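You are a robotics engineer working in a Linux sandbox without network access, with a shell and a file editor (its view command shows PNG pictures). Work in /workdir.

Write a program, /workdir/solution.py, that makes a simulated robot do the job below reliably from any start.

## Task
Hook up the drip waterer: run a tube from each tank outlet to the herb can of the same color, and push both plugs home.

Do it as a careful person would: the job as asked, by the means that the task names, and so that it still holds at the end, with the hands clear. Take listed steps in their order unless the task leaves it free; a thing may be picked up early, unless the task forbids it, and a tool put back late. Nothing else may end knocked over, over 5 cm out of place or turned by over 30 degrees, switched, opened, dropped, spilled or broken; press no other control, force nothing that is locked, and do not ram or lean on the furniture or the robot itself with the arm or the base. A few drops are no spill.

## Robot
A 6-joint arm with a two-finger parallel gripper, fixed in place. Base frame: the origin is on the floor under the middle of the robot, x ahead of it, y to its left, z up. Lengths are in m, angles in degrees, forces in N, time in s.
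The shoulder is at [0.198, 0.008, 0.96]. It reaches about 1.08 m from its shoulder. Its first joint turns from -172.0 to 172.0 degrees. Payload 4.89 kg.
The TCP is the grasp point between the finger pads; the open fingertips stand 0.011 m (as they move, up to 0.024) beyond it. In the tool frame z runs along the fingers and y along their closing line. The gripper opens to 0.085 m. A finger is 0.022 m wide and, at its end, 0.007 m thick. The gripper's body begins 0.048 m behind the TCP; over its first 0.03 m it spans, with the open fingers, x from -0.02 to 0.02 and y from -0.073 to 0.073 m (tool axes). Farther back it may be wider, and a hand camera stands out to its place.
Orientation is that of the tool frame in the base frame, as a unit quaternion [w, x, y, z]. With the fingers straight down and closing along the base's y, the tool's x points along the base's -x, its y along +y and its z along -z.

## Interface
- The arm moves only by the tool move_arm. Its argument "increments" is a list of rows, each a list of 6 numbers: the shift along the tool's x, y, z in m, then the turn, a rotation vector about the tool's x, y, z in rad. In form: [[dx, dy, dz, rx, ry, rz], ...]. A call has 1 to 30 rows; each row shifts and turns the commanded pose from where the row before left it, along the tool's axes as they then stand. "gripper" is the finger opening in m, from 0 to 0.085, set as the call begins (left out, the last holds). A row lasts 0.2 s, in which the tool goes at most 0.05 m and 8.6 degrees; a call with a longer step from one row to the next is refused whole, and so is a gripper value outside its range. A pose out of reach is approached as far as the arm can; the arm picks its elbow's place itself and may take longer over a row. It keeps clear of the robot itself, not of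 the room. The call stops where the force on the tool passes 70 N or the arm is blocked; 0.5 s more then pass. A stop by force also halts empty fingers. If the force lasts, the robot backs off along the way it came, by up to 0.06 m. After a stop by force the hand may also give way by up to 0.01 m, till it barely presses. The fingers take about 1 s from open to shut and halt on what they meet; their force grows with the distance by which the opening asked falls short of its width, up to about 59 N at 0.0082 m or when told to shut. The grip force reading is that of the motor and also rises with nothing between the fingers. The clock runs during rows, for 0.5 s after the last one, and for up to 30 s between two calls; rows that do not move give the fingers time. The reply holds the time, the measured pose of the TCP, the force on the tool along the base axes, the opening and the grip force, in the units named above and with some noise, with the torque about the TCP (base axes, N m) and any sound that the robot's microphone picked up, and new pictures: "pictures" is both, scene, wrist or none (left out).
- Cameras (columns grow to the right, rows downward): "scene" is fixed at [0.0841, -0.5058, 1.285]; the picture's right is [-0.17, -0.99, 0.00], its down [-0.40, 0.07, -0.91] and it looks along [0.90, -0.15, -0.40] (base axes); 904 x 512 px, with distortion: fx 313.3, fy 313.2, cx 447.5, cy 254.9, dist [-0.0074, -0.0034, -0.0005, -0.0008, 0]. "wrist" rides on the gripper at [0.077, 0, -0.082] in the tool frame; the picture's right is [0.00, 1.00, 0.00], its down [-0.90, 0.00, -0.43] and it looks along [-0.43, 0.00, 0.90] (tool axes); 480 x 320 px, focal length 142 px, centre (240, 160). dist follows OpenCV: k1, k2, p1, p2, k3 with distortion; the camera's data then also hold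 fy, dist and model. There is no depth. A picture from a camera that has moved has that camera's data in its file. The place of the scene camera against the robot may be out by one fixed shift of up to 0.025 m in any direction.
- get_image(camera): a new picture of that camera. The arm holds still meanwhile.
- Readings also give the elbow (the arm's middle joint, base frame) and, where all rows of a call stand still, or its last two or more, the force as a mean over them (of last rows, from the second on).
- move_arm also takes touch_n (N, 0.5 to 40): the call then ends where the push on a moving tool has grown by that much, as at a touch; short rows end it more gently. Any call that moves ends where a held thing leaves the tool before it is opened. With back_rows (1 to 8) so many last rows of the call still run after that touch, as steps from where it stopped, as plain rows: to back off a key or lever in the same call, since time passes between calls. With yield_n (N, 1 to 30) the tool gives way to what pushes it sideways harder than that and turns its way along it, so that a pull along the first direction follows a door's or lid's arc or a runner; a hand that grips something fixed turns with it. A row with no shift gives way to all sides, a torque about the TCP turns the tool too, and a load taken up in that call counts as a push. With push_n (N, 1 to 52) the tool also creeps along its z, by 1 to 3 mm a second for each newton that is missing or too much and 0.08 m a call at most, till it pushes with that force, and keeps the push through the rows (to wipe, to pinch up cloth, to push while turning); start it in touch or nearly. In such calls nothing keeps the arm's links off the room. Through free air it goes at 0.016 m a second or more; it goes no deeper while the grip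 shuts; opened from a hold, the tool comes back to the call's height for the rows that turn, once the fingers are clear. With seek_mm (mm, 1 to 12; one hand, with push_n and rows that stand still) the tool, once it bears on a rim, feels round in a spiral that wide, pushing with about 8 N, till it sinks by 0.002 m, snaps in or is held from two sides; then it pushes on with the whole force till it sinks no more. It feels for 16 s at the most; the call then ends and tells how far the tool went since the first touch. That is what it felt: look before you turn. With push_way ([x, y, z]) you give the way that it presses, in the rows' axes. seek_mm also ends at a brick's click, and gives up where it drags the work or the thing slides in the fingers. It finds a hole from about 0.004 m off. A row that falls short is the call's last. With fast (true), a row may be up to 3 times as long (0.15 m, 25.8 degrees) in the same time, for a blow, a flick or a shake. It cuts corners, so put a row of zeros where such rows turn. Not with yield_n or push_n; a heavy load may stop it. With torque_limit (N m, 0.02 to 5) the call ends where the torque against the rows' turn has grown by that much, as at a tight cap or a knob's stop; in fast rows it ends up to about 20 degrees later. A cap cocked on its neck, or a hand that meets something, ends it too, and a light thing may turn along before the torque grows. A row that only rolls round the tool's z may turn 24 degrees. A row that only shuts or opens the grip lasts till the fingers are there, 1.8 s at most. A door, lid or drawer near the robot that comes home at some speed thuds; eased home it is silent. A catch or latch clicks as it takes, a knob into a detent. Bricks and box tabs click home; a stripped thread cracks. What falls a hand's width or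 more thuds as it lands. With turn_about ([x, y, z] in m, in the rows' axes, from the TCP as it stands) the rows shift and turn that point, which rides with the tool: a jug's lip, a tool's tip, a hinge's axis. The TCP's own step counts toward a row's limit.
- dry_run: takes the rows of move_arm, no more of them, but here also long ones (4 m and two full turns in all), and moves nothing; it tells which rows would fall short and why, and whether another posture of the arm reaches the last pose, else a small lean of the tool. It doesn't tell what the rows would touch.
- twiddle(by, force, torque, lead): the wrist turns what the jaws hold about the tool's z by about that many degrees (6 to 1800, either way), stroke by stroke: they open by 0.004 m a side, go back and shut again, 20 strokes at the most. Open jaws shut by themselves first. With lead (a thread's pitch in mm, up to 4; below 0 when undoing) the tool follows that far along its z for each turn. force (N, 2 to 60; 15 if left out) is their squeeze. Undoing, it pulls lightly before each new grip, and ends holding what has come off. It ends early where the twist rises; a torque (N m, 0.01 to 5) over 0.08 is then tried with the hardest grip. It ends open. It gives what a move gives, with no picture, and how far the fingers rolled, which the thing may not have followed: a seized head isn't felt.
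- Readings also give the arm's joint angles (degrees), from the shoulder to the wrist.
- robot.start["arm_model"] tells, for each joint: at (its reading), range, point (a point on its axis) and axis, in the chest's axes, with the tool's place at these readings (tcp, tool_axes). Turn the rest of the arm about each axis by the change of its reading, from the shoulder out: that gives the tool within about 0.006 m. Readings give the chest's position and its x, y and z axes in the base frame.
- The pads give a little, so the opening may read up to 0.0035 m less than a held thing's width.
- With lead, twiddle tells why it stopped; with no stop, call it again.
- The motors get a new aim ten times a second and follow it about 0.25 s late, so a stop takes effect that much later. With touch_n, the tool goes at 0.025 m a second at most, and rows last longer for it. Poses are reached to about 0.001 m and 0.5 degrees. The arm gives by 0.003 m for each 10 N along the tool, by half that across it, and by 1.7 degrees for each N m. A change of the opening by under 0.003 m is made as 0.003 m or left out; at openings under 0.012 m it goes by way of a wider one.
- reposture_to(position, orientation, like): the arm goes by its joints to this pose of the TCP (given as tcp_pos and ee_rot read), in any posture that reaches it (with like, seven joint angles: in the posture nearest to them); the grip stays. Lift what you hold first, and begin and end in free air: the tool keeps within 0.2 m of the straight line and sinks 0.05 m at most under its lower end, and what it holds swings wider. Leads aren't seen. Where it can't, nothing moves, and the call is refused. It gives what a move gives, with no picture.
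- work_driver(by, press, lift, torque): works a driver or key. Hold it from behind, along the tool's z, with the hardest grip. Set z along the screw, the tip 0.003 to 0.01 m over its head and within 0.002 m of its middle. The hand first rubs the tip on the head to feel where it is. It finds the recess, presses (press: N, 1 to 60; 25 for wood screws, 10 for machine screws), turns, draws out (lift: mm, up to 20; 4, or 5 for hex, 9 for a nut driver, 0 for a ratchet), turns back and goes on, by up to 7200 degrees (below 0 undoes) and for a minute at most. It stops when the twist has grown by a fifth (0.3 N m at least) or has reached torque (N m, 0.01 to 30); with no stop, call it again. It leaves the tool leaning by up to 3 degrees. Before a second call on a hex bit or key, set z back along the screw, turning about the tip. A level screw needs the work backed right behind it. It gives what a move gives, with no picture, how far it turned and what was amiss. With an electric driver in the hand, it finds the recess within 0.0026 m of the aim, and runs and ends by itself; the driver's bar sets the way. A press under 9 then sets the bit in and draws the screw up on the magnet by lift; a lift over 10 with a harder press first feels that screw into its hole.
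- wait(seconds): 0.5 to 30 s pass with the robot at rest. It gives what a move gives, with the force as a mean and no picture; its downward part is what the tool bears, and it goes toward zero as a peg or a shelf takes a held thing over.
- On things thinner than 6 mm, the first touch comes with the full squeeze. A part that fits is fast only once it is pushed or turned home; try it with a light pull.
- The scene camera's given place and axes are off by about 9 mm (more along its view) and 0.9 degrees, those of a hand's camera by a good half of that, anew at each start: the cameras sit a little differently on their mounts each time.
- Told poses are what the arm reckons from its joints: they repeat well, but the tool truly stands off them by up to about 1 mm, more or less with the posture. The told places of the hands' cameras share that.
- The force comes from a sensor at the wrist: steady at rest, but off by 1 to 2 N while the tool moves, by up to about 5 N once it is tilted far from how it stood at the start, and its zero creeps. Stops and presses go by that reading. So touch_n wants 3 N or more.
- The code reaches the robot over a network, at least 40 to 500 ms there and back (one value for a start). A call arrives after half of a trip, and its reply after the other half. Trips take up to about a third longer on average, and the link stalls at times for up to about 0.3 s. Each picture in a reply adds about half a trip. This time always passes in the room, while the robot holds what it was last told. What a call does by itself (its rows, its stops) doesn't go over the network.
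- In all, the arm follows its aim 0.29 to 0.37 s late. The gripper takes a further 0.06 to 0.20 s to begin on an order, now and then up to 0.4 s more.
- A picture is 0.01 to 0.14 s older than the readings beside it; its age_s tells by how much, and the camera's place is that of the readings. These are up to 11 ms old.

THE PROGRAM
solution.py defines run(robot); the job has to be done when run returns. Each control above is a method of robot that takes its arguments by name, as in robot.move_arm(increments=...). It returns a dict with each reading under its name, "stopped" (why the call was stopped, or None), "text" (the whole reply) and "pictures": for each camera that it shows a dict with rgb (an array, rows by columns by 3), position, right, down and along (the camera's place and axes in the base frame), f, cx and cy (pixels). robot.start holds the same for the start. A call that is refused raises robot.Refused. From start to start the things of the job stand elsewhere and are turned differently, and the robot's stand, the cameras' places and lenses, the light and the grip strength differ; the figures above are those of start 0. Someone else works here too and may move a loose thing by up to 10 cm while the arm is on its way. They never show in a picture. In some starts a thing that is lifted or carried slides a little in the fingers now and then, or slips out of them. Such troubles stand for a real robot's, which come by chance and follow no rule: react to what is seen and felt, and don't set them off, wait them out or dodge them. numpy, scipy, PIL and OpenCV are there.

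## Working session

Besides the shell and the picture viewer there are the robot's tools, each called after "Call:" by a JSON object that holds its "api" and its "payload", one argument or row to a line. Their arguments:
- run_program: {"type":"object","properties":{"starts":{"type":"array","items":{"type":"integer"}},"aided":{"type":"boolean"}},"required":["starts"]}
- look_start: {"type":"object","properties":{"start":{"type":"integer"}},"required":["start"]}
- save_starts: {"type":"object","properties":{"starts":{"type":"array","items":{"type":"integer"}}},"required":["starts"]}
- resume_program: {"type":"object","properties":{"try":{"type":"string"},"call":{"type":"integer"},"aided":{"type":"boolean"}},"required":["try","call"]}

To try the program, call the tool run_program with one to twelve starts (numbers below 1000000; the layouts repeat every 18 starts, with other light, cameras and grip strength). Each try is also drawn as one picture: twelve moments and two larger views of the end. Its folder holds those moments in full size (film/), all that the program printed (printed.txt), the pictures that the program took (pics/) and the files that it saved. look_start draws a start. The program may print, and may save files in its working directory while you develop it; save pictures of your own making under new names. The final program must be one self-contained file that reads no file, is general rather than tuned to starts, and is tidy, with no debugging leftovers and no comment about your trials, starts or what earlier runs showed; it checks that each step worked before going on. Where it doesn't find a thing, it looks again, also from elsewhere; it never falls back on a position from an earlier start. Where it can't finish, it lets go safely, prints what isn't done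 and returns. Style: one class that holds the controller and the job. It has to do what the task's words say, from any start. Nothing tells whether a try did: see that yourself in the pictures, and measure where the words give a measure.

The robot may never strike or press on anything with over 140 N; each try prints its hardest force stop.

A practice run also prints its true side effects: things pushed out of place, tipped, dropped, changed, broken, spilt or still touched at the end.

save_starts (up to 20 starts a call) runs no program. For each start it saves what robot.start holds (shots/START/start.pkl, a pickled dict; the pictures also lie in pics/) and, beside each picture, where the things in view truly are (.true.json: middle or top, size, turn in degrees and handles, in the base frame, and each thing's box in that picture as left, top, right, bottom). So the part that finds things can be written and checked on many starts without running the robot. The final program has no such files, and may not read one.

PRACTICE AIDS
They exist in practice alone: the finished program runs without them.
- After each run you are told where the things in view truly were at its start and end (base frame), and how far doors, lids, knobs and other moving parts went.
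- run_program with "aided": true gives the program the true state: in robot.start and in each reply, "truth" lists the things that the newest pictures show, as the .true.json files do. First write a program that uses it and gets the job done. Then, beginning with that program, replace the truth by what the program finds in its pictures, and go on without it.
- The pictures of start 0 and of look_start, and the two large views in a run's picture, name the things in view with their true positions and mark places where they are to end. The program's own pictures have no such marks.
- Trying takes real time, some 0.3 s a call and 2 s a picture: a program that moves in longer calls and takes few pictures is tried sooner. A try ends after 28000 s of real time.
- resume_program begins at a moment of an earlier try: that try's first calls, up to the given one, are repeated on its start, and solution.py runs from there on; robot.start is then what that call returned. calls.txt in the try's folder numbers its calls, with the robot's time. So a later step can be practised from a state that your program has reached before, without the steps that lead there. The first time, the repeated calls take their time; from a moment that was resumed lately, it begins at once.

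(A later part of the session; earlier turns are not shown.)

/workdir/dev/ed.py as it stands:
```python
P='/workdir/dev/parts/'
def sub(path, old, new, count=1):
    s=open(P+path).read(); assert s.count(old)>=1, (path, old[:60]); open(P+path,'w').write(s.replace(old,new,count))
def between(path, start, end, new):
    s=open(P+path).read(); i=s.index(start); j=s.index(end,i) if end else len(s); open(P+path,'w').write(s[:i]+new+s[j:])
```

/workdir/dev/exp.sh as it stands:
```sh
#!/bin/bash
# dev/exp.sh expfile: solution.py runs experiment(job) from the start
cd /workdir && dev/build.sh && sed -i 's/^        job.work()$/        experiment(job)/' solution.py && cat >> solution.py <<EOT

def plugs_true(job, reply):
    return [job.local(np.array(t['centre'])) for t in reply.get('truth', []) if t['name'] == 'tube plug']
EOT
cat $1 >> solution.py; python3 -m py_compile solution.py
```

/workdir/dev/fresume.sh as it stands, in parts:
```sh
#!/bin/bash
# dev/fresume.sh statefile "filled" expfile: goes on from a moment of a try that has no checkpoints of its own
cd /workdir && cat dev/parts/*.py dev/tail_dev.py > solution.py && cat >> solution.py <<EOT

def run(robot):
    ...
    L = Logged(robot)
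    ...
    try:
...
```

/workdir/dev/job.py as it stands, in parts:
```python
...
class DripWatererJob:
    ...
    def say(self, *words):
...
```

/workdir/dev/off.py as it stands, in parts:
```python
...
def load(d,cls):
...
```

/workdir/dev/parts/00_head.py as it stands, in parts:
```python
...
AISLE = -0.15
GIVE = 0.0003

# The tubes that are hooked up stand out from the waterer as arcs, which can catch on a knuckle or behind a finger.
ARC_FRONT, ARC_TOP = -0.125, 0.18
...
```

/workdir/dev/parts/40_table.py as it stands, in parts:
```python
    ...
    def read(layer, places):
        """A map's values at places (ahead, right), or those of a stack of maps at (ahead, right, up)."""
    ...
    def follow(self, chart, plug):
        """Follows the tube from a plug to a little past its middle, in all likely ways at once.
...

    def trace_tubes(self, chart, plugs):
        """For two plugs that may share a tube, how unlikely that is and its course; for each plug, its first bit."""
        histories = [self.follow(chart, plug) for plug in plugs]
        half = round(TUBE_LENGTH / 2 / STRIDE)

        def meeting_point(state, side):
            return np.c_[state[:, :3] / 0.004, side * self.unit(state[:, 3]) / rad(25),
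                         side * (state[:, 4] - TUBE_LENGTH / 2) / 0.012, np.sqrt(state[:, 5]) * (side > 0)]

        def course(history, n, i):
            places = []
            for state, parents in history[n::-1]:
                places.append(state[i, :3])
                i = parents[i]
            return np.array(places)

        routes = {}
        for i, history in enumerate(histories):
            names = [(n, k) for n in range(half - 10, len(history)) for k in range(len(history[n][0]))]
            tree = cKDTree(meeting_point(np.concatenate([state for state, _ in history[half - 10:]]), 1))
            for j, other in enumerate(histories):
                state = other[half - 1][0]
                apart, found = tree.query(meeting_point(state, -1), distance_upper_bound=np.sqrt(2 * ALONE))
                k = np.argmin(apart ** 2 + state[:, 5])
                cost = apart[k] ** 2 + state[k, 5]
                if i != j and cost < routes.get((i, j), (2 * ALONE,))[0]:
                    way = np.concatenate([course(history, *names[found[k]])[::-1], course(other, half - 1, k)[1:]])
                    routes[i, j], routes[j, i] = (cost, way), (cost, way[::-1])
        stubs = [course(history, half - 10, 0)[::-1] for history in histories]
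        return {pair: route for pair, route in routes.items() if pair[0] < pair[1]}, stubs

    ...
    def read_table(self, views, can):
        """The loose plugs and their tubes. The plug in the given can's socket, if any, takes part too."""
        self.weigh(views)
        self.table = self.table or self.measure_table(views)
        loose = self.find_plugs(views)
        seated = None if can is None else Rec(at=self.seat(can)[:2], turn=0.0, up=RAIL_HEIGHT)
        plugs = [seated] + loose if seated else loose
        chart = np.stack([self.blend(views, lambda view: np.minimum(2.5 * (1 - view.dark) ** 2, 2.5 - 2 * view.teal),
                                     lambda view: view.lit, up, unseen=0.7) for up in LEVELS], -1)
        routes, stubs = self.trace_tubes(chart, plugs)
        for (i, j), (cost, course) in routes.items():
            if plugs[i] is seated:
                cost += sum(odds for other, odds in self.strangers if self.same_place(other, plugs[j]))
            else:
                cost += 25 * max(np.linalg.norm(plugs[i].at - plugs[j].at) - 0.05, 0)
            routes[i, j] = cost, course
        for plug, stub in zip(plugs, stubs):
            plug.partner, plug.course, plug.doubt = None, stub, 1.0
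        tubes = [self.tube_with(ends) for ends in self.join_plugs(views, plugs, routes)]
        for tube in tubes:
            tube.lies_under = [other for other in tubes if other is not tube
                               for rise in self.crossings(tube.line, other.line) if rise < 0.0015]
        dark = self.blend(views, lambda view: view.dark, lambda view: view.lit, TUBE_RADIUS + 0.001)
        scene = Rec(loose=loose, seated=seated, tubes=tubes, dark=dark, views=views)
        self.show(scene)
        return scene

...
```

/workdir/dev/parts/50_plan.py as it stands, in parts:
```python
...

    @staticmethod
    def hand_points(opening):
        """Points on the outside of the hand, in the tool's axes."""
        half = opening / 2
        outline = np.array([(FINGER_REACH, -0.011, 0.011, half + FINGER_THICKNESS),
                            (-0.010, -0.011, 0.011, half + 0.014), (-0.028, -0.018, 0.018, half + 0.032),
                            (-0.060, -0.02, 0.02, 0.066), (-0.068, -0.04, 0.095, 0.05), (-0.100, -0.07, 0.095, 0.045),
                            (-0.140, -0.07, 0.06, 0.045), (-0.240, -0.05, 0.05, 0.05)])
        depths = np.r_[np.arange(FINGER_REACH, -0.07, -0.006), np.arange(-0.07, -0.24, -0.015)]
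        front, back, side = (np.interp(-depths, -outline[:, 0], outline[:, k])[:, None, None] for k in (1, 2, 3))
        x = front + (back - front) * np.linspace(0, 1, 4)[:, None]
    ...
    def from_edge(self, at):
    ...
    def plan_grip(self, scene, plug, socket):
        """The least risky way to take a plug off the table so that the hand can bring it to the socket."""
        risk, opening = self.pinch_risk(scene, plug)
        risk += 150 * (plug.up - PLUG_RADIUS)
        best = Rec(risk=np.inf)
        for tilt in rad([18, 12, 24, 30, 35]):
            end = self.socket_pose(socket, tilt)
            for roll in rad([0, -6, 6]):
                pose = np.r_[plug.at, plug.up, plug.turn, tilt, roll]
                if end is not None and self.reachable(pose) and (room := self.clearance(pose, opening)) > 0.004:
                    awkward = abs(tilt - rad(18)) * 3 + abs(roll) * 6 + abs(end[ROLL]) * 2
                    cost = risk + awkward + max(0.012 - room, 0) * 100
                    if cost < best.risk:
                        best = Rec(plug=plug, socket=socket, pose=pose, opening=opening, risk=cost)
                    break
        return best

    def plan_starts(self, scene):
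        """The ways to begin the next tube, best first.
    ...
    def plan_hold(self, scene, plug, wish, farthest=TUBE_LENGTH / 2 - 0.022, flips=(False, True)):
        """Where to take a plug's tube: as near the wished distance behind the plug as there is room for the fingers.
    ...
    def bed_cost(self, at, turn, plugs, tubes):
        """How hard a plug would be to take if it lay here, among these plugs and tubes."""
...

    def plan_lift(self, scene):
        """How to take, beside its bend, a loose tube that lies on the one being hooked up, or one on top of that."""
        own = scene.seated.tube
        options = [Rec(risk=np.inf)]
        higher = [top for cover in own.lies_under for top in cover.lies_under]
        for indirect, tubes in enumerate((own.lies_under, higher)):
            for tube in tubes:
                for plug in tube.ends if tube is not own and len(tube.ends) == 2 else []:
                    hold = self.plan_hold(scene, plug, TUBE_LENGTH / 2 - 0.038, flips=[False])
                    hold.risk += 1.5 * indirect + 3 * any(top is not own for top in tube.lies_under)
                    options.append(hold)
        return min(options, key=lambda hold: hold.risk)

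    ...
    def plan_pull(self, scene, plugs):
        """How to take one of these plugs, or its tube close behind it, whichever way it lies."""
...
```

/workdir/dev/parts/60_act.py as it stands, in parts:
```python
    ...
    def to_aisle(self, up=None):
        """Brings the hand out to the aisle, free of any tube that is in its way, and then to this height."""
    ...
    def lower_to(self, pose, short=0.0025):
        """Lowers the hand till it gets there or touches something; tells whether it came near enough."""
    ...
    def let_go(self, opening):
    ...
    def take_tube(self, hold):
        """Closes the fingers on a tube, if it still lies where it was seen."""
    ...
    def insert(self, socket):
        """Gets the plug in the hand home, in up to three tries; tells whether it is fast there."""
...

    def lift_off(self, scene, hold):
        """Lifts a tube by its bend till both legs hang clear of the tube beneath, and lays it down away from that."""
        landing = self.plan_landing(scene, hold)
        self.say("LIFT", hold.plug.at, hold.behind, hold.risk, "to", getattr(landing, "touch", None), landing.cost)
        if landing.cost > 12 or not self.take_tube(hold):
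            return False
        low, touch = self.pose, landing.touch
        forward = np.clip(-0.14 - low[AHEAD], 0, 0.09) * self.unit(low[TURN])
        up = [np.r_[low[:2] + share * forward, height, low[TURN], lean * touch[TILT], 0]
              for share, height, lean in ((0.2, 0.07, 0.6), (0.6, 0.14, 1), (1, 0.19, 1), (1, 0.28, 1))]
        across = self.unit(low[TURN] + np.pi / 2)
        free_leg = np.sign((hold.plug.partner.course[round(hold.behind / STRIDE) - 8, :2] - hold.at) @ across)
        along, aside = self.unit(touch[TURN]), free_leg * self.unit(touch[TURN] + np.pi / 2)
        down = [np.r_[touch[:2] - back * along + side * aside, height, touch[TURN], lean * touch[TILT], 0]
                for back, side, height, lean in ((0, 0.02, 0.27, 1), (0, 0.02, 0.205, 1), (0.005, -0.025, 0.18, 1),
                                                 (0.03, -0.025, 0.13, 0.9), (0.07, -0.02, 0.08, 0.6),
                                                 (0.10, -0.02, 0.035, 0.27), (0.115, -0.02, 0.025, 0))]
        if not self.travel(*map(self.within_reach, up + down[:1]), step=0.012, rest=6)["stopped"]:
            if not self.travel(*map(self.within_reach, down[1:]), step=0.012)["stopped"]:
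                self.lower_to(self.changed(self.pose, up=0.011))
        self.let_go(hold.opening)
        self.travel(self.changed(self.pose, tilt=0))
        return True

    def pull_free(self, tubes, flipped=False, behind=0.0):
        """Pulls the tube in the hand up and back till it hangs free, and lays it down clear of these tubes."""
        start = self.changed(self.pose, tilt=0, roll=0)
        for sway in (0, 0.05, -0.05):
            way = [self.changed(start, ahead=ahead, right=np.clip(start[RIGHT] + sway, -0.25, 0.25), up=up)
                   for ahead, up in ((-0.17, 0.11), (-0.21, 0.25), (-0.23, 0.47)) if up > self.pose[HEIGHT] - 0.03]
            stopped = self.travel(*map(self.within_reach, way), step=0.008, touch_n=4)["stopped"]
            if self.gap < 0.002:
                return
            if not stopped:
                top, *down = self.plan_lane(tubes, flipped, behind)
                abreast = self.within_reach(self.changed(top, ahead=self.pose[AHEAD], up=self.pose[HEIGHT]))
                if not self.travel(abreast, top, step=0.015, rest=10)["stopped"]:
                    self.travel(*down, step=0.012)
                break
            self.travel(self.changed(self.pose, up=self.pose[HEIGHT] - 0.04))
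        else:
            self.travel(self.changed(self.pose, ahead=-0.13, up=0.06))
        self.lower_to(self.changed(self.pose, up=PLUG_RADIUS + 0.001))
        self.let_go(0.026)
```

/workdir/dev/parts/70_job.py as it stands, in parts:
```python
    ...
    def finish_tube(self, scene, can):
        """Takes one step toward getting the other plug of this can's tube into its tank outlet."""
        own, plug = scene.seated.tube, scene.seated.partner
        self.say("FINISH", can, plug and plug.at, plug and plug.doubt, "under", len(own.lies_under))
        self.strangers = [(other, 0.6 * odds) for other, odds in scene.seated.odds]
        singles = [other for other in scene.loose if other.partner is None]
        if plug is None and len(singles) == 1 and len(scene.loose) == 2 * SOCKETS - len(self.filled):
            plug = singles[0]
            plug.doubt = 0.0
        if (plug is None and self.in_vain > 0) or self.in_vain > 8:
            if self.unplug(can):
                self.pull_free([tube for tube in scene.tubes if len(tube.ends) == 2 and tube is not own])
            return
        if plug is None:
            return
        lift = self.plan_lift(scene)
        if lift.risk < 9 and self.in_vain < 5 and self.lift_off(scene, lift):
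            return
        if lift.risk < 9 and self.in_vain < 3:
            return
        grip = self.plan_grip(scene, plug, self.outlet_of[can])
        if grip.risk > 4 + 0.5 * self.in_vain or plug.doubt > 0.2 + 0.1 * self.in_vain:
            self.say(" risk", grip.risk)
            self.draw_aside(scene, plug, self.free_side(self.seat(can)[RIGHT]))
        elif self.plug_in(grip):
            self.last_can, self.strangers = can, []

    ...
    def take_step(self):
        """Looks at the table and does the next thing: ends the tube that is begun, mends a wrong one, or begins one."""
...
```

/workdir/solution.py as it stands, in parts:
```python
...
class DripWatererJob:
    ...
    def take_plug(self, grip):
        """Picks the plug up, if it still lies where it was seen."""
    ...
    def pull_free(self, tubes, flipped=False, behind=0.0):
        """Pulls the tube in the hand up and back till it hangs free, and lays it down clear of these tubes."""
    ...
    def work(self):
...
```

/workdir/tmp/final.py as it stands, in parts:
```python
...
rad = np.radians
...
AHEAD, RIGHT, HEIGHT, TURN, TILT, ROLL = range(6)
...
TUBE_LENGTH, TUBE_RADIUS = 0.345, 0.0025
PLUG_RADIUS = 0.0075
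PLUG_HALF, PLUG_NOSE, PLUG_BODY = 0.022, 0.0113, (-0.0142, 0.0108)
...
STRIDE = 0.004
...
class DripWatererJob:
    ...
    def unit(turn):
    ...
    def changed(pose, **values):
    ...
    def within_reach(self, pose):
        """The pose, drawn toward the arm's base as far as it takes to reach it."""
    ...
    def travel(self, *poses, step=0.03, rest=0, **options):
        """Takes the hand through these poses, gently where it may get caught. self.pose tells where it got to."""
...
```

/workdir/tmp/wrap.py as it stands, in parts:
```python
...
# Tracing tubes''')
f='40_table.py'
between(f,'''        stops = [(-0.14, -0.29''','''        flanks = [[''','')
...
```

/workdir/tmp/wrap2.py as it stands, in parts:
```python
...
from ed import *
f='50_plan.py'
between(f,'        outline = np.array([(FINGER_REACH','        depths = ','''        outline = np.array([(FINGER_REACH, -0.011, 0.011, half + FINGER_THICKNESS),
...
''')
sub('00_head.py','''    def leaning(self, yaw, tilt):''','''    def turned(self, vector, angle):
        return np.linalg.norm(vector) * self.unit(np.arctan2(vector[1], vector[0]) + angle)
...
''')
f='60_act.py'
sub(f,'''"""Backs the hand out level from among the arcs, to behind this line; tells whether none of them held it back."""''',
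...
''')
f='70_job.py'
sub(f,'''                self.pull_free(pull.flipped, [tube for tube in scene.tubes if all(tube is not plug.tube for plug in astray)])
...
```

```bash
cd /workdir && python3 - <<'EOF'
import sys; sys.path.insert(0,'dev')
from ed import *
sub('40_table.py','''        def course(history, n, i):
            places = []
            for state, parents in history[n::-1]:
                places.append(state[i, :3])
                i = parents[i]
            return np.array(places)

''','')
sub('40_table.py','''    def trace_tubes(self, chart, plugs):''','''    @staticmethod
    def course_to(history, n, i):
        """The places that a followed tube runs through, from its plug to state i of step n."""
        places = []
        for state, parents in history[n::-1]:
            places.append(state[i, :3])
            i = parents[i]
        return np.array(places[::-1])

    def trace_tubes(self, chart, plugs):''')
sub('40_table.py','''                    way = np.concatenate([course(history, *names[found[k]])[::-1], course(other, half - 1, k)[1:]])
''','''                    way = np.concatenate([self.course_to(history, *names[found[k]]),
                                          self.course_to(other, half - 1, k)[-2::-1]])
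''')
sub('40_table.py','stubs = [course(history, half - 10, 0)[::-1] for history in histories]','stubs = [self.course_to(history, half - 10, 0) for history in histories]')
sub('40_table.py','tubes=tubes, dark=dark, views=views)','tubes=tubes, dark=dark, chart=chart, views=views)')
sub('50_plan.py','''        risk += 150 * (plug.up - PLUG_RADIUS)
''','''        risk += 150 * (plug.up - PLUG_RADIUS) + 12 * (self.from_edge(plug.at) < 0)
''')
sub('50_plan.py','''    def plan_lift(self, scene):''','''    def plan_overhang(self, scene):
        """Where to take the tube being hooked up if it runs out toward the table's edge: as far out as it is seen."""
        history = self.follow(scene.chart, scene.seated)
        course = self.course_to(history, len(history) - 1, 0)
        self.say("overhang?", course[-1], self.from_edge(course[-1]), history[-1][0][0, 5])
        if self.from_edge(course[-1]) > 0.1:
            return Rec(risk=np.inf)
        course[:, HEIGHT] = np.maximum(course[:, HEIGHT] - 0.008, TUBE_RADIUS)
        reach = len(course) * STRIDE
        return self.plan_hold(scene, Rec(course=course, tube=scene.seated.tube), reach, reach, flips=[False])

    def plan_haul(self, scene, hold):
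        """The hand's poses as it lifts an overhanging end and swings it into the aisle, to the side with more room."""
        tubes = [tube for tube in scene.tubes if tube is not scene.seated.tube]
        options = []
        for side in (-1, 1):
            way = [np.r_[ahead, scene.seated.at[RIGHT] + side * aside, up, -side * rad(turn), 0, 0]
                   for ahead, aside, up, turn in ((-0.19, 0.02, 0.11, 15), (-0.17, 0.08, 0.09, 70),
                                                  (-0.17, 0.11, 0.04, 95))]
            at = way[-1][:2] - (TUBE_LENGTH + 2 * PLUG_HALF - hold.behind) * self.unit(way[-1][TURN])
            cost = self.bed_cost(at, side * np.pi / 2, scene.loose, tubes) + 10 * abs(at[RIGHT])
            options.append(Rec(cost=cost, way=[self.within_reach(pose) for pose in way]))
        return min(options, key=lambda option: option.cost).way

    def plan_lift(self, scene):''')
sub('60_act.py','''    def lift_off(self, scene, hold):''','''    def haul_in(self, scene, hold):
        """Brings the end of the tube being hooked up, which hangs over the table's edge, back onto the table."""
        if self.take_tube(hold):
            self.travel(*self.plan_haul(scene, hold), step=0.006, touch_n=7)
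            self.lower_to(self.changed(self.pose, up=PLUG_RADIUS + 0.004))
            self.let_go(hold.opening)

    def lift_off(self, scene, hold):''')
sub('60_act.py','''            self.travel(self.changed(self.pose, up=self.pose[HEIGHT] - 0.04))
        else:''','''            self.travel(self.changed(self.pose, up=max(self.pose[HEIGHT] - 0.04, start[HEIGHT])))
        else:''')
sub('70_job.py','''        if (plug is None and self.in_vain > 0) or self.in_vain > 8:''','''        if plug is None and self.in_vain < 3 and (hold := self.plan_overhang(scene)).risk < 9:
            self.haul_in(scene, hold)
            return
        if (plug is None and self.in_vain > 0) or self.in_vain > 8:''')
s=open('dev/final.py').read().replace('dark=dark, views=views','dark=dark, chart=chart, views=views'); open('dev/final.py','w').write(s)
EOF
cat > tmp/x2.py <<'EOF'


def experiment(job):
    job.flanks = {1}
    for name in ("take_tube", "let_go"):
        def wrap(plain):
            def f(*a):
                r = plain(*a); job.robot.get_image(camera="scene"); return r
            return f
        setattr(job, name, wrap(getattr(job, name)))
    job.checkpoint = lambda: None
    n = len(job.filled)
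    for k in range(4):
        job.take_step()
        job.in_vain += 1
        if len(job.filled) != n: break
    job.to_aisle(0.2)
    job.robot.get_image(camera="scene")
EOF
dev/fresume.sh runs/048_start1037/state_515.pkl "[0,1,2,3,4,5,9,7,11,8,13]" tmp/x2.py; grep -n "checkpoint" solution.py
```

```text
1760:            self.checkpoint()
1825:    def checkpoint(self):
1885:    job.checkpoint = lambda: None
```

Call:
{"api": "resume_program", "payload": {
  "try": "047_start1037",
  "call": 594,
  "aided": true
}}

```text
start 1037: the program ran to its end; ended at 2052 s after 148 calls; force stops 0; side effects: none; picture: runs/050_start1037/film.png
truly, at the start (base frame, m): drip tube middle [0.659, 0.286, 0.743]; tube plug middle [0.743, 0.353, 0.747], turned -62.0 degrees; tube plug middle [0.762, 0.317, 0.747], turned -62.0 degrees; drip tube middle [0.583, 0.174, 0.743]; tube plug middle [0.687, 0.201, 0.747], turned -86.0 degrees; tube plug middle [0.69, 0.162, 0.747], turned -86.0 degrees; drip tube middle [0.566, 0.093, 0.743]; tube plug middle [0.672, 0.112, 0.747], turned -91.0 degrees; tube plug middle [0.671, 0.072, 0.747], turned -91.0 degrees; drip tube middle [0.597, -0.029, 0.743]; tube plug middle [0.701, 0.0, 0.747], turned -85.0 degrees; tube plug middle [0.704, -0.04, 0.747], turned -85.0 degrees; drip tube middle [0.565, -0.095, 0.743]; tube plug middle [0.671, -0.084, 0.747], turned -94.0 degrees; tube plug middle [0.668, -0.124, 0.747], turned -94.0 degrees; drip tube middle [0.574, -0.179, 0.743]
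truly, at the end (base frame, m): drip tube middle [0.693, 0.106, 0.841]; tube plug middle [0.82, 0.059, 0.898], turned -91.0 degrees; tube plug middle [0.72, 0.187, 0.774], turned -89.0 degrees; drip tube middle [0.701, 0.186, 0.84]; tube plug middle [0.819, 0.187, 0.898], turned -90.0 degrees; tube plug middle [0.72, 0.123, 0.774], turned -91.0 degrees; drip tube middle [0.71, -0.022, 0.835]; tube plug middle [0.82, -0.069, 0.898], turned -91.0 degrees; tube plug middle [0.72, 0.059, 0.774], turned -89.0 degrees; drip tube middle [0.473, -0.116, 0.695]; tube plug middle [0.442, -0.109, 0.538], turned -2.0 degrees; tube plug middle [0.618, -0.125, 0.748], turned 106.0 degrees; drip tube middle [0.691, 0.075, 0.843]; tube plug middle [0.72, -0.005, 0.774], turned -91.0 degrees; drip tube middle [0.693, -0.161, 0.827]; tube plug middle [0.719, -0.07, 0.774], turned -87.0 degrees
```

```bash
cd /workdir; cp keep/final_v9.py solution.py; cut -c1-220 runs/050_start1037/out.txt | head -30; ls runs/050_start1037/pics/*scene.png; python3 dev/view.py 2 0.9 $(ls runs/050_start1037/map_*.png | head -2) $(ls runs/050_start1037/pics/*scene.png | sort -V | head -4)
```

```text
[0] pose [-0.16   0.36   0.15   0.003  0.14   0.   ]
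[9] look 2 costs [18.] doubt [0.] top [0.007] under []
[20] look 2 costs [18.] doubt [0.] top [0.007] under []
[29] look 2 costs [17.] doubt [0.] top [0.007] under []
[40] look 2 costs [18.] doubt [0.] top [0.007] under []
[40] FINISH 5 None None under 0
[40] overhang? [-0.238  0.124  0.022] 0.0455 20.5593
[40] hold [-0.223  0.117  0.02  -0.342  0.     0.   ] 0.218 1.1742 0.018
[45]  gap 0.0015
[48] FAILED to take the tube
[57] look 2 costs [21.] doubt [0.] top [0.007] under []
[68] look 2 costs [18.] doubt [0.] top [0.007] under []
[68] FINISH 5 None None under 0
[68] overhang? [-0.238  0.124  0.022] 0.0458 21.2003
[68] hold [-0.211  0.115  0.02  -0.251  0.     0.   ] 0.206 1.6451 0.018
[73]  gap 0.0019
[76] FAILED to take the tube
[85] look 2 costs [22.] doubt [0.] top [0.007] under []
[96] look 2 costs [20.] doubt [0.] top [0.007] under []
[96] FINISH 5 None None under 0
[96] overhang? [-0.238  0.124  0.024] 0.0455 20.2666
[96] hold [-0.195  0.113  0.022 -0.117  0.     0.   ] 0.19 2.3517 0.018
[101]  gap 0.0019
[104] FAILED to take the tube
[113] look 2 costs [21.] doubt [0.] top [0.007] under []
[124] look 2 costs [19.] doubt [0.] top [0.007] under []
[124] FINISH 5 None None under 0
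[124] unplug 5
[130]  seated gap 0.0149
[132]   pull 0.0149 pop None
runs/050_start1037/pics/706_scene.png
runs/050_start1037/pics/707_scene.png
runs/050_start1037/pics/734_scene.png
runs/050_start1037/pics/735_scene.png
runs/050_start1037/pics/762_scene.png
runs/050_start1037/pics/763_scene.png
runs/050_start1037/pics/803_scene.png
runs/050_start1037/pics/806_scene.png
```

View /workdir/tmp/v.png

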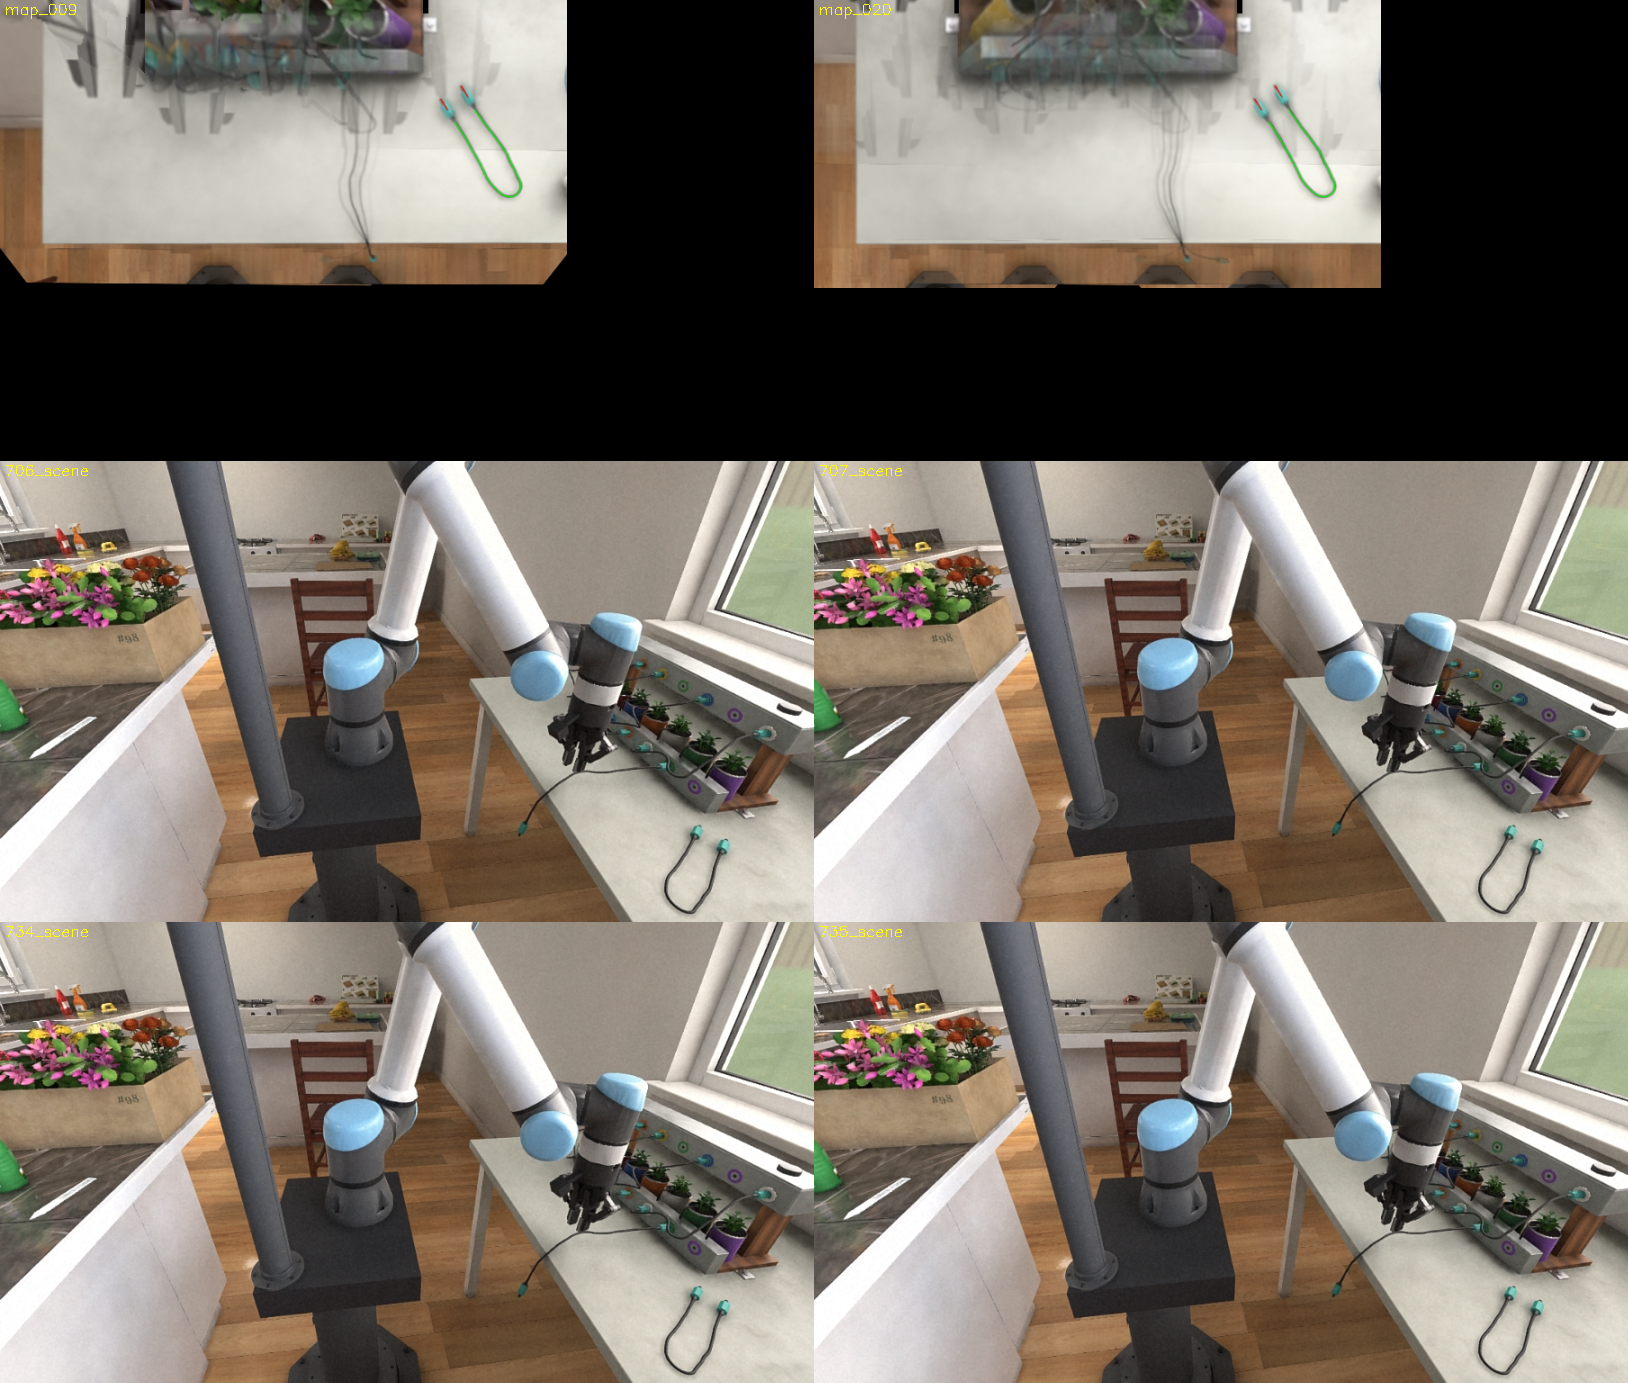

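```bash
cd /workdir && cat runs/0[2-5]*/out.txt | grep -E "^\[[0-9]+\]  gap" | awk '{print $3}' | awk '$1<0.008' | sort -n | uniq -c | awk '{printf "%s:%s ", $2, $1}'; echo; python3 - <<'EOF'
import pickle
L=pickle.load(open('/workdir/runs/050_start1037/log.pkl','rb'))
for i in (44,45,73,101): print(i,L[i][2]['finger_gap'],L[i][2]['grasp_force'],L[i][2]['force'],L[i][2].get('stopped'), [k for k in L[i][2] if k not in L[1][2]])
EOF
grep -n "0\.002" dev/parts/6*.py dev/parts/7*.py | grep gap
```

```text
0.0:4 0.0012:1 0.0014:1 0.0015:3 0.0016:2 0.0019:2 0.002:10 0.0021:2 0.0022:1 0.0023:13 0.0024:9 0.0025:3 0.0027:11 0.0028:14 0.0029:17 0.003:1 0.0031:15 0.0032:90 0.0033:8 0.0034:1 0.0035:14 0.0036:36 0.0037:10 0.0039:1 0.005:1 0.0056:1 0.0059:1 
44 0.0192 0.1 [-0.9, -1.1, -0.4] None []
45 0.0015 67.8 [-0.8, -1.2, -0.1] None []
73 0.0019 67.7 [-0.3, -0.9, -0.5] None []
101 0.0019 67.7 [-0.3, -0.5, -0.9] None []
dev/parts/60_act.py:102:                if 0.002 < self.gap < 0.0075:
dev/parts/60_act.py:246:        if self.shut and self.gap > 0.002:
dev/parts/60_act.py:355:            if self.gap < 0.002:
```

```bash
cd /workdir && grep -E -B1 -A1 "^\[[0-9]+\]  gap 0\.(001[0-9]|002|0)( |$)" runs/0[2-4]*/out.txt | cut -c1-130 | sed 's#runs/##; s#/out.txt##' | grep -v "^--" | head -64
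```

```text
021_start0-[145] STOPPED [-0.092 -0.037  0.011 -0.393  0.     0.   ] [-0.8  0.9  1.9] stopped in row 5: the force on 
021_start0:[146]  gap 0.0016
021_start0-[148] FAILED to take the tube
025_start19-[552] hold [-0.103  0.015  0.014 -0.579  0.     0.   ] 0.09 1.1779 0.012
025_start19:[556]  gap 0.002
025_start19-[558] FAILED to take the tube
025_start20-[377] pick [-0.202 -0.42 ] 0.0075 [-114.   18.    0.] 0.03 2.5
025_start20:[382]  gap 0.0 [0.52 1.21 0.82]
025_start20-[384] FAILED to take the plug
025_start22-[178] hold [-0.087  0.031  0.014  0.612  0.     0.   ] 0.034 1.7741 0.018
025_start22:[182]  gap 0.002
025_start22-[184] FAILED to take the tube
025_start22-[361] hold [-0.164  0.149  0.011  1.397  0.     0.   ] 0.074 2.84 0.018
025_start22:[365]  gap 0.0012
025_start22-[367] FAILED to take the tube
025_start22-[374] hold [-0.166  0.134  0.012  1.433  0.     0.   ] 0.09 3.9984 0.018
025_start22:[378]  gap 0.002
025_start22-[380] FAILED to take the tube
025_start30-[164] hold [-0.24  -0.035  0.014 -0.974  0.     0.   ] 0.154 0.4374 0.018
025_start30:[168]  gap 0.0015
025_start30-[170] FAILED to take the tube
025_start30-[187] hold [-0.234 -0.046  0.013 -0.969  0.     0.   ] 0.142 0.8769 0.018
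025_start30:[191]  gap 0.002
025_start30-[193] FAILED to take the tube
025_start34-[317] hold [-0.141  0.003  0.008 -0.146  0.     0.   ] 0.066 1.658 0.018
025_start34:[321]  gap 0.0015
025_start34-[323] FAILED to take the tube
028_start25-[61] STOPPED [-0.097  0.157  0.01   0.823  0.     0.   ] [-0.5  0.7  1.9] stopped in row 5: the force on 
028_start25:[62]  gap 0.0
028_start25-[64] FAILED to take the tube
029_start52-[366] hold [-0.141  0.003  0.008 -0.143  0.     0.   ] 0.066 1.6163 0.018
029_start52:[371]  gap 0.002
029_start52-[373] FAILED to take the tube
029_start52-[382] hold [-0.141  0.004  0.008 -0.147  0.     0.   ] 0.066 3.9725 0.018
029_start52:[387]  gap 0.002
029_start52-[389] FAILED to take the tube
031_start54-[343] hold [-0.234  0.013  0.01  -0.523  0.     0.   ] 0.154 3.9459 0.018
031_start54:[348]  gap 0.0014
031_start54-[350] FAILED to take the tube
031_start56-[666] pick [-0.085 -0.072] 0.0255 [-4.012  0.     0.   ] 0.03 2.932
031_start56:[671]  gap 0.0 [ 0.6 -1.   0.6]
031_start56-[673] FAILED to take the plug
033_start74-[493] hold [-0.081 -0.086  0.008 -0.474  0.     0.   ] 0.074 4.6988 0.018
033_start74:[498]  gap 0.002
033_start74-[500] FAILED to take the tube
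033_start74-[774] hold [-0.088  0.132  0.012 -0.593  0.     0.   ] 0.074 3.8393 0.018
033_start74:[779]  gap 0.002
033_start74-[781] FAILED to take the tube
034_start78-[478] pick [-0.308  0.289] 0.0075 [-18.   0.   0.] 0.03 0.0942
034_start78:[483]  gap 0.0 [-0.08  0.29 -0.32]
034_start78-[485] FAILED to take the plug
034_start85-[776] hold [-0.083 -0.116  0.008 -0.369  0.     0.   ] 0.058 4.2566 0.018
034_start85:[781]  gap 0.002
034_start85-[783] FAILED to take the tube
035_start78-[784] hold [-0.082 -0.068  0.008  0.55   0.     0.   ] 0.058 3.6021 0.018
035_start78:[789]  gap 0.0016
035_start78-[791] FAILED to take the tube
045_start325-[375] hold [-0.159  0.039  0.012 -0.714  0.     0.   ] 0.098 0.8914 0.012
045_start325:[380]  gap 0.002
045_start325-[382] FAILED to take the tube
```

```bash
cd /workdir && python3 - <<'EOF'
import sys; sys.path.insert(0,'dev')
from ed import *
sub('60_act.py','if 0.002 < self.gap < 0.0075:','if EMPTY_GAP < self.gap < 0.0075:')
sub('60_act.py','self.shut and self.gap > 0.002:','self.shut and self.gap > EMPTY_GAP:')
sub('60_act.py','if self.gap < 0.002:','if self.gap < EMPTY_GAP:')
sub('00_head.py','GIVE = 0.0003\n','GIVE = 0.0003\nEMPTY_GAP = 0.0008\n')
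EOF
sed -i 's/    job.flanks = {1}/    job.flanks = {1}; job.puzzled = True/' tmp/x2.py; dev/fresume.sh runs/048_start1037/state_515.pkl "[0,1,2,3,4,5,9,7,11,8,13]" tmp/x2.py
```

```text
(no output)
```

Call:
{"api": "resume_program", "payload": {
  "try": "047_start1037",
  "call": 594,
  "aided": true
}}

```text
start 1037: the program ran to its end; ended at 1917 s after 77 calls; force stops 0; side effects: none; picture: runs/051_start1037/film.png
truly, at the start (base frame, m): drip tube middle [0.659, 0.286, 0.743]; tube plug middle [0.743, 0.353, 0.747], turned -62.0 degrees; tube plug middle [0.762, 0.317, 0.747], turned -62.0 degrees; drip tube middle [0.583, 0.174, 0.743]; tube plug middle [0.687, 0.201, 0.747], turned -86.0 degrees; tube plug middle [0.69, 0.162, 0.747], turned -86.0 degrees; drip tube middle [0.566, 0.093, 0.743]; tube plug middle [0.672, 0.112, 0.747], turned -91.0 degrees; tube plug middle [0.671, 0.072, 0.747], turned -91.0 degrees; drip tube middle [0.597, -0.029, 0.743]; tube plug middle [0.701, 0.0, 0.747], turned -85.0 degrees; tube plug middle [0.704, -0.04, 0.747], turned -85.0 degrees; drip tube middle [0.565, -0.095, 0.743]; tube plug middle [0.671, -0.084, 0.747], turned -94.0 degrees; tube plug middle [0.668, -0.124, 0.747], turned -94.0 degrees; drip tube middle [0.574, -0.179, 0.743]
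truly, at the end (base frame, m): drip tube middle [0.693, 0.106, 0.841]; tube plug middle [0.82, 0.059, 0.898], turned -91.0 degrees; tube plug middle [0.72, 0.187, 0.774], turned -89.0 degrees; drip tube middle [0.701, 0.186, 0.84]; tube plug middle [0.819, 0.187, 0.898], turned -90.0 degrees; tube plug middle [0.72, 0.123, 0.774], turned -91.0 degrees; drip tube middle [0.71, -0.022, 0.835]; tube plug middle [0.82, -0.069, 0.898], turned -91.0 degrees; tube plug middle [0.72, 0.059, 0.774], turned -89.0 degrees; drip tube middle [0.685, -0.049, 0.845]; tube plug middle [0.82, -0.005, 0.898], turned -90.0 degrees; tube plug middle [0.719, -0.133, 0.774], turned 90.0 degrees; drip tube middle [0.691, 0.075, 0.843]; tube plug middle [0.72, -0.005, 0.774], turned -91.0 degrees; tube plug middle [0.82, 0.123, 0.897], turned -89.0 degrees; drip tube middle [0.702, -0.168, 0.833]
```

```bash
cd /workdir; cp keep/final_v9.py solution.py; D=$(ls -d runs/*_start1037 | tail -1); cut -c1-220 $D/out.txt | head -30; python3 dev/view.py 2 0.9 $(ls $D/pics/*scene.png | sort -V | head -4)
```

```text
[0] pose [-0.16   0.36   0.15   0.003  0.14   0.   ]
[9] look 2 costs [18.] doubt [0.] top [0.007] under []
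[20] look 2 costs [18.] doubt [0.] top [0.007] under []
[20] FINISH 5 None None under 0
[20] overhang? [-0.238  0.123  0.022] 0.0454 20.2878
[20] hold [-0.223  0.117  0.02  -0.325  0.     0.   ] 0.218 1.1725 0.018
[25]  gap 0.0015
[42] look 3 costs [21.] doubt [0.] top [0.007] under []
[53] look 3 costs [57. 20.] doubt [0.1 0. ] top [0.06  0.007] under []
[53] FINISH 5 [-0.235 -0.115] 0.1109 under 0
[53] pick [-0.235 -0.115] 0.0075 [-96.  18.   0.] 0.03 0.0
[58]  gap 0.0149 [-0.75 -0.52 -0.3 ]
[61]  before 10 0.0149 0.8681 -6.0 2.0
[64]   seek  it sank and bears again, or is held from  [-9.196 -0.956  0.256] [0.0011, 0.0001, 0.0]
[64]   push 0.2206 -9.1961 [-0.221 -0.5   -0.2  ] None 0.0149
[65]   push 11.9613 -8.9961 [-11.961  -1.015   2.07 ] None 0.0149
[66]   push 18.1195 -6.196 [-18.12    0.393   2.9  ] None 0.0149
[67]   push 26.5102 -4.5961 [-26.51   -0.176   2.62 ] None 0.0149
[68]   push 26.0616 -0.6963 [-26.062  -1.247   2.13 ] snap 0.0149
[72]   pushed snap
```

View /workdir/tmp/v.png

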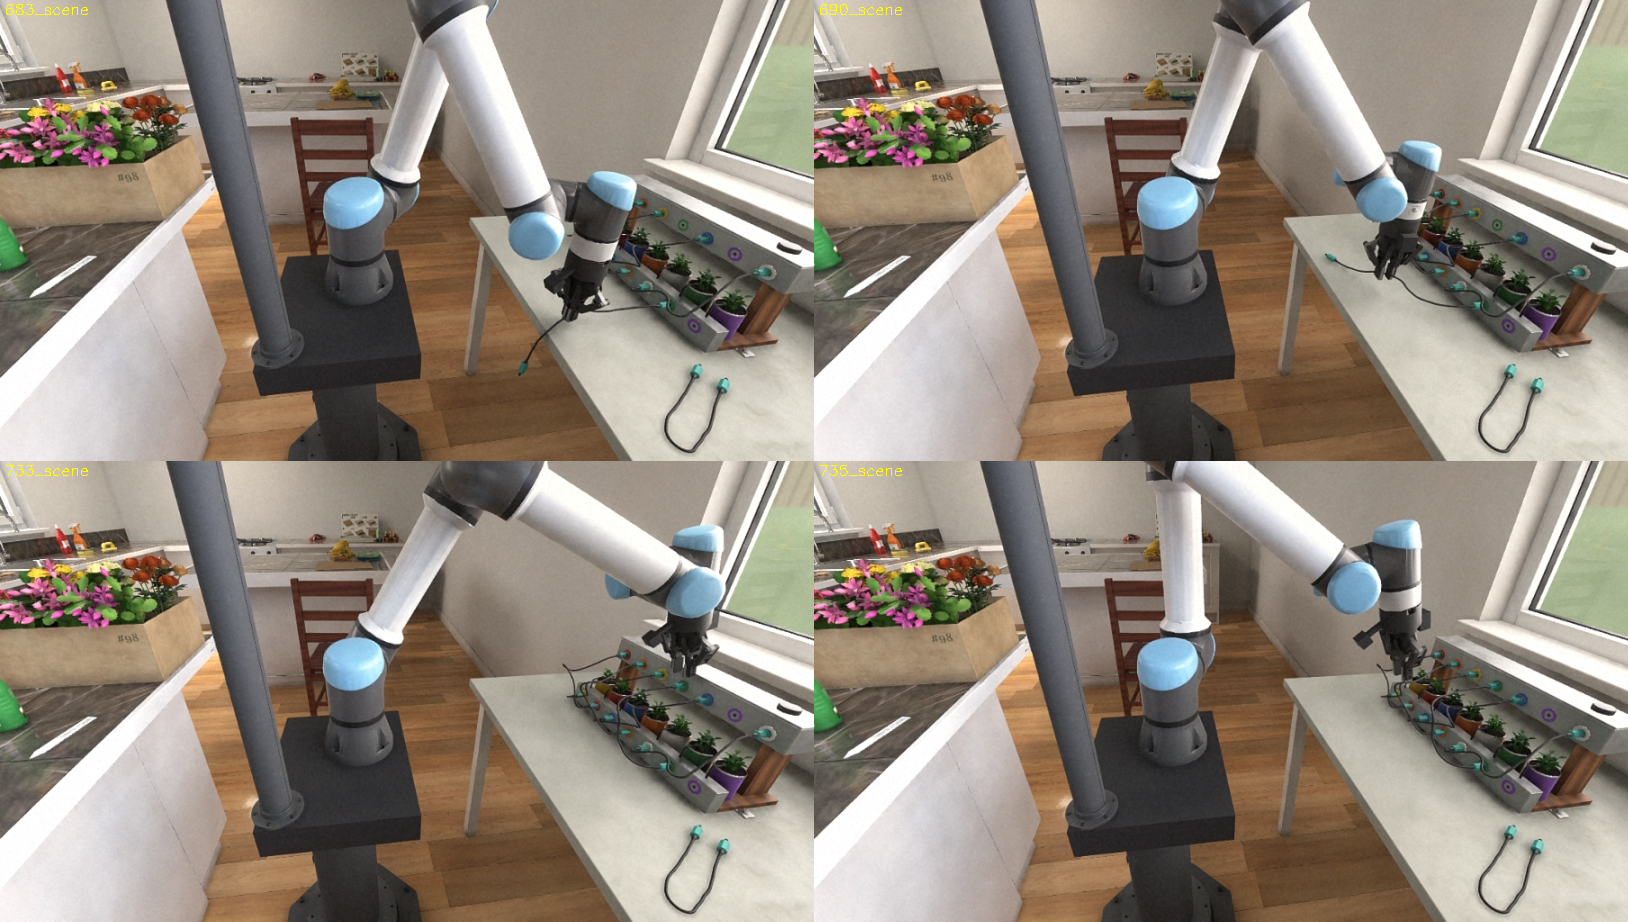

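```bash
cd /workdir && python3 - <<'EOF'
import sys; sys.path.insert(0,'dev')
from ed import *
sub('50_plan.py','''(-0.17, 0.08, 0.09, 70),
                                                  (-0.17, 0.11, 0.04, 95))]''','''(-0.17, 0.08, 0.09, 75),
                                                  (-0.17, 0.11, 0.04, 110))]''')
EOF
cat > tmp/x3.py <<'EOF'


def experiment(job):
    plain, pulled = job.start_tube, set()
    job.max_calls = 1400
    def start_tube(scene):
        n = len(job.filled)
        starts = job.plan_starts(scene)
        if n in (6, 10, 12) and n not in pulled and starts:
            pulled.add(n)
            ends = min(starts, key=lambda start: start.wish).plug.tube.ends
            pull = job.plan_pull(scene, ends)
            job.say("FORCED", n, pull.risk)
            if pull.risk < 8 and (job.take_tube(pull) if pull.behind else job.take_plug(pull)):
                job.pull_free([t for t in scene.tubes if t is not ends[0].tube], pull.flipped, pull.behind)
            return
        plain(scene)
    job.start_tube = start_tube
    keep = job.checkpoint
    def checkpoint():
        saved = {k: job.__dict__.pop(k) for k in ('start_tube', 'checkpoint')}
        try: keep()
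        finally: job.__dict__.update(saved)
    job.checkpoint = checkpoint
    job.work()
EOF
dev/exp.sh tmp/x3.py; tail -45 solution.py | head -20
```

```text
        s.robot = robot; s.start = robot.start; s.Refused = robot.Refused; s.log = [('start', {}, robot.start)]

    def __getattr__(s, name):
        def call(**kw):
            r = getattr(s.robot, name)(**kw); s.log.append((name, kw, r)); return r
        return call


def run(robot):
    L = Logged(robot)
    job = DripWatererJob(L)
    try:
        experiment(job)
    except Exception:
        job.say(traceback.format_exc().replace("\n", " | ")); print(traceback.format_exc()[-300:])
    finally:
        pickle.dump(L.log, open('log.pkl', 'wb')); pickle.dump((job.mount, job.frame), open('cal.pkl', 'wb'))

def plugs_true(job, reply):
    return [job.local(np.array(t['centre'])) for t in reply.get('truth', []) if t['name'] == 'tube plug']
```

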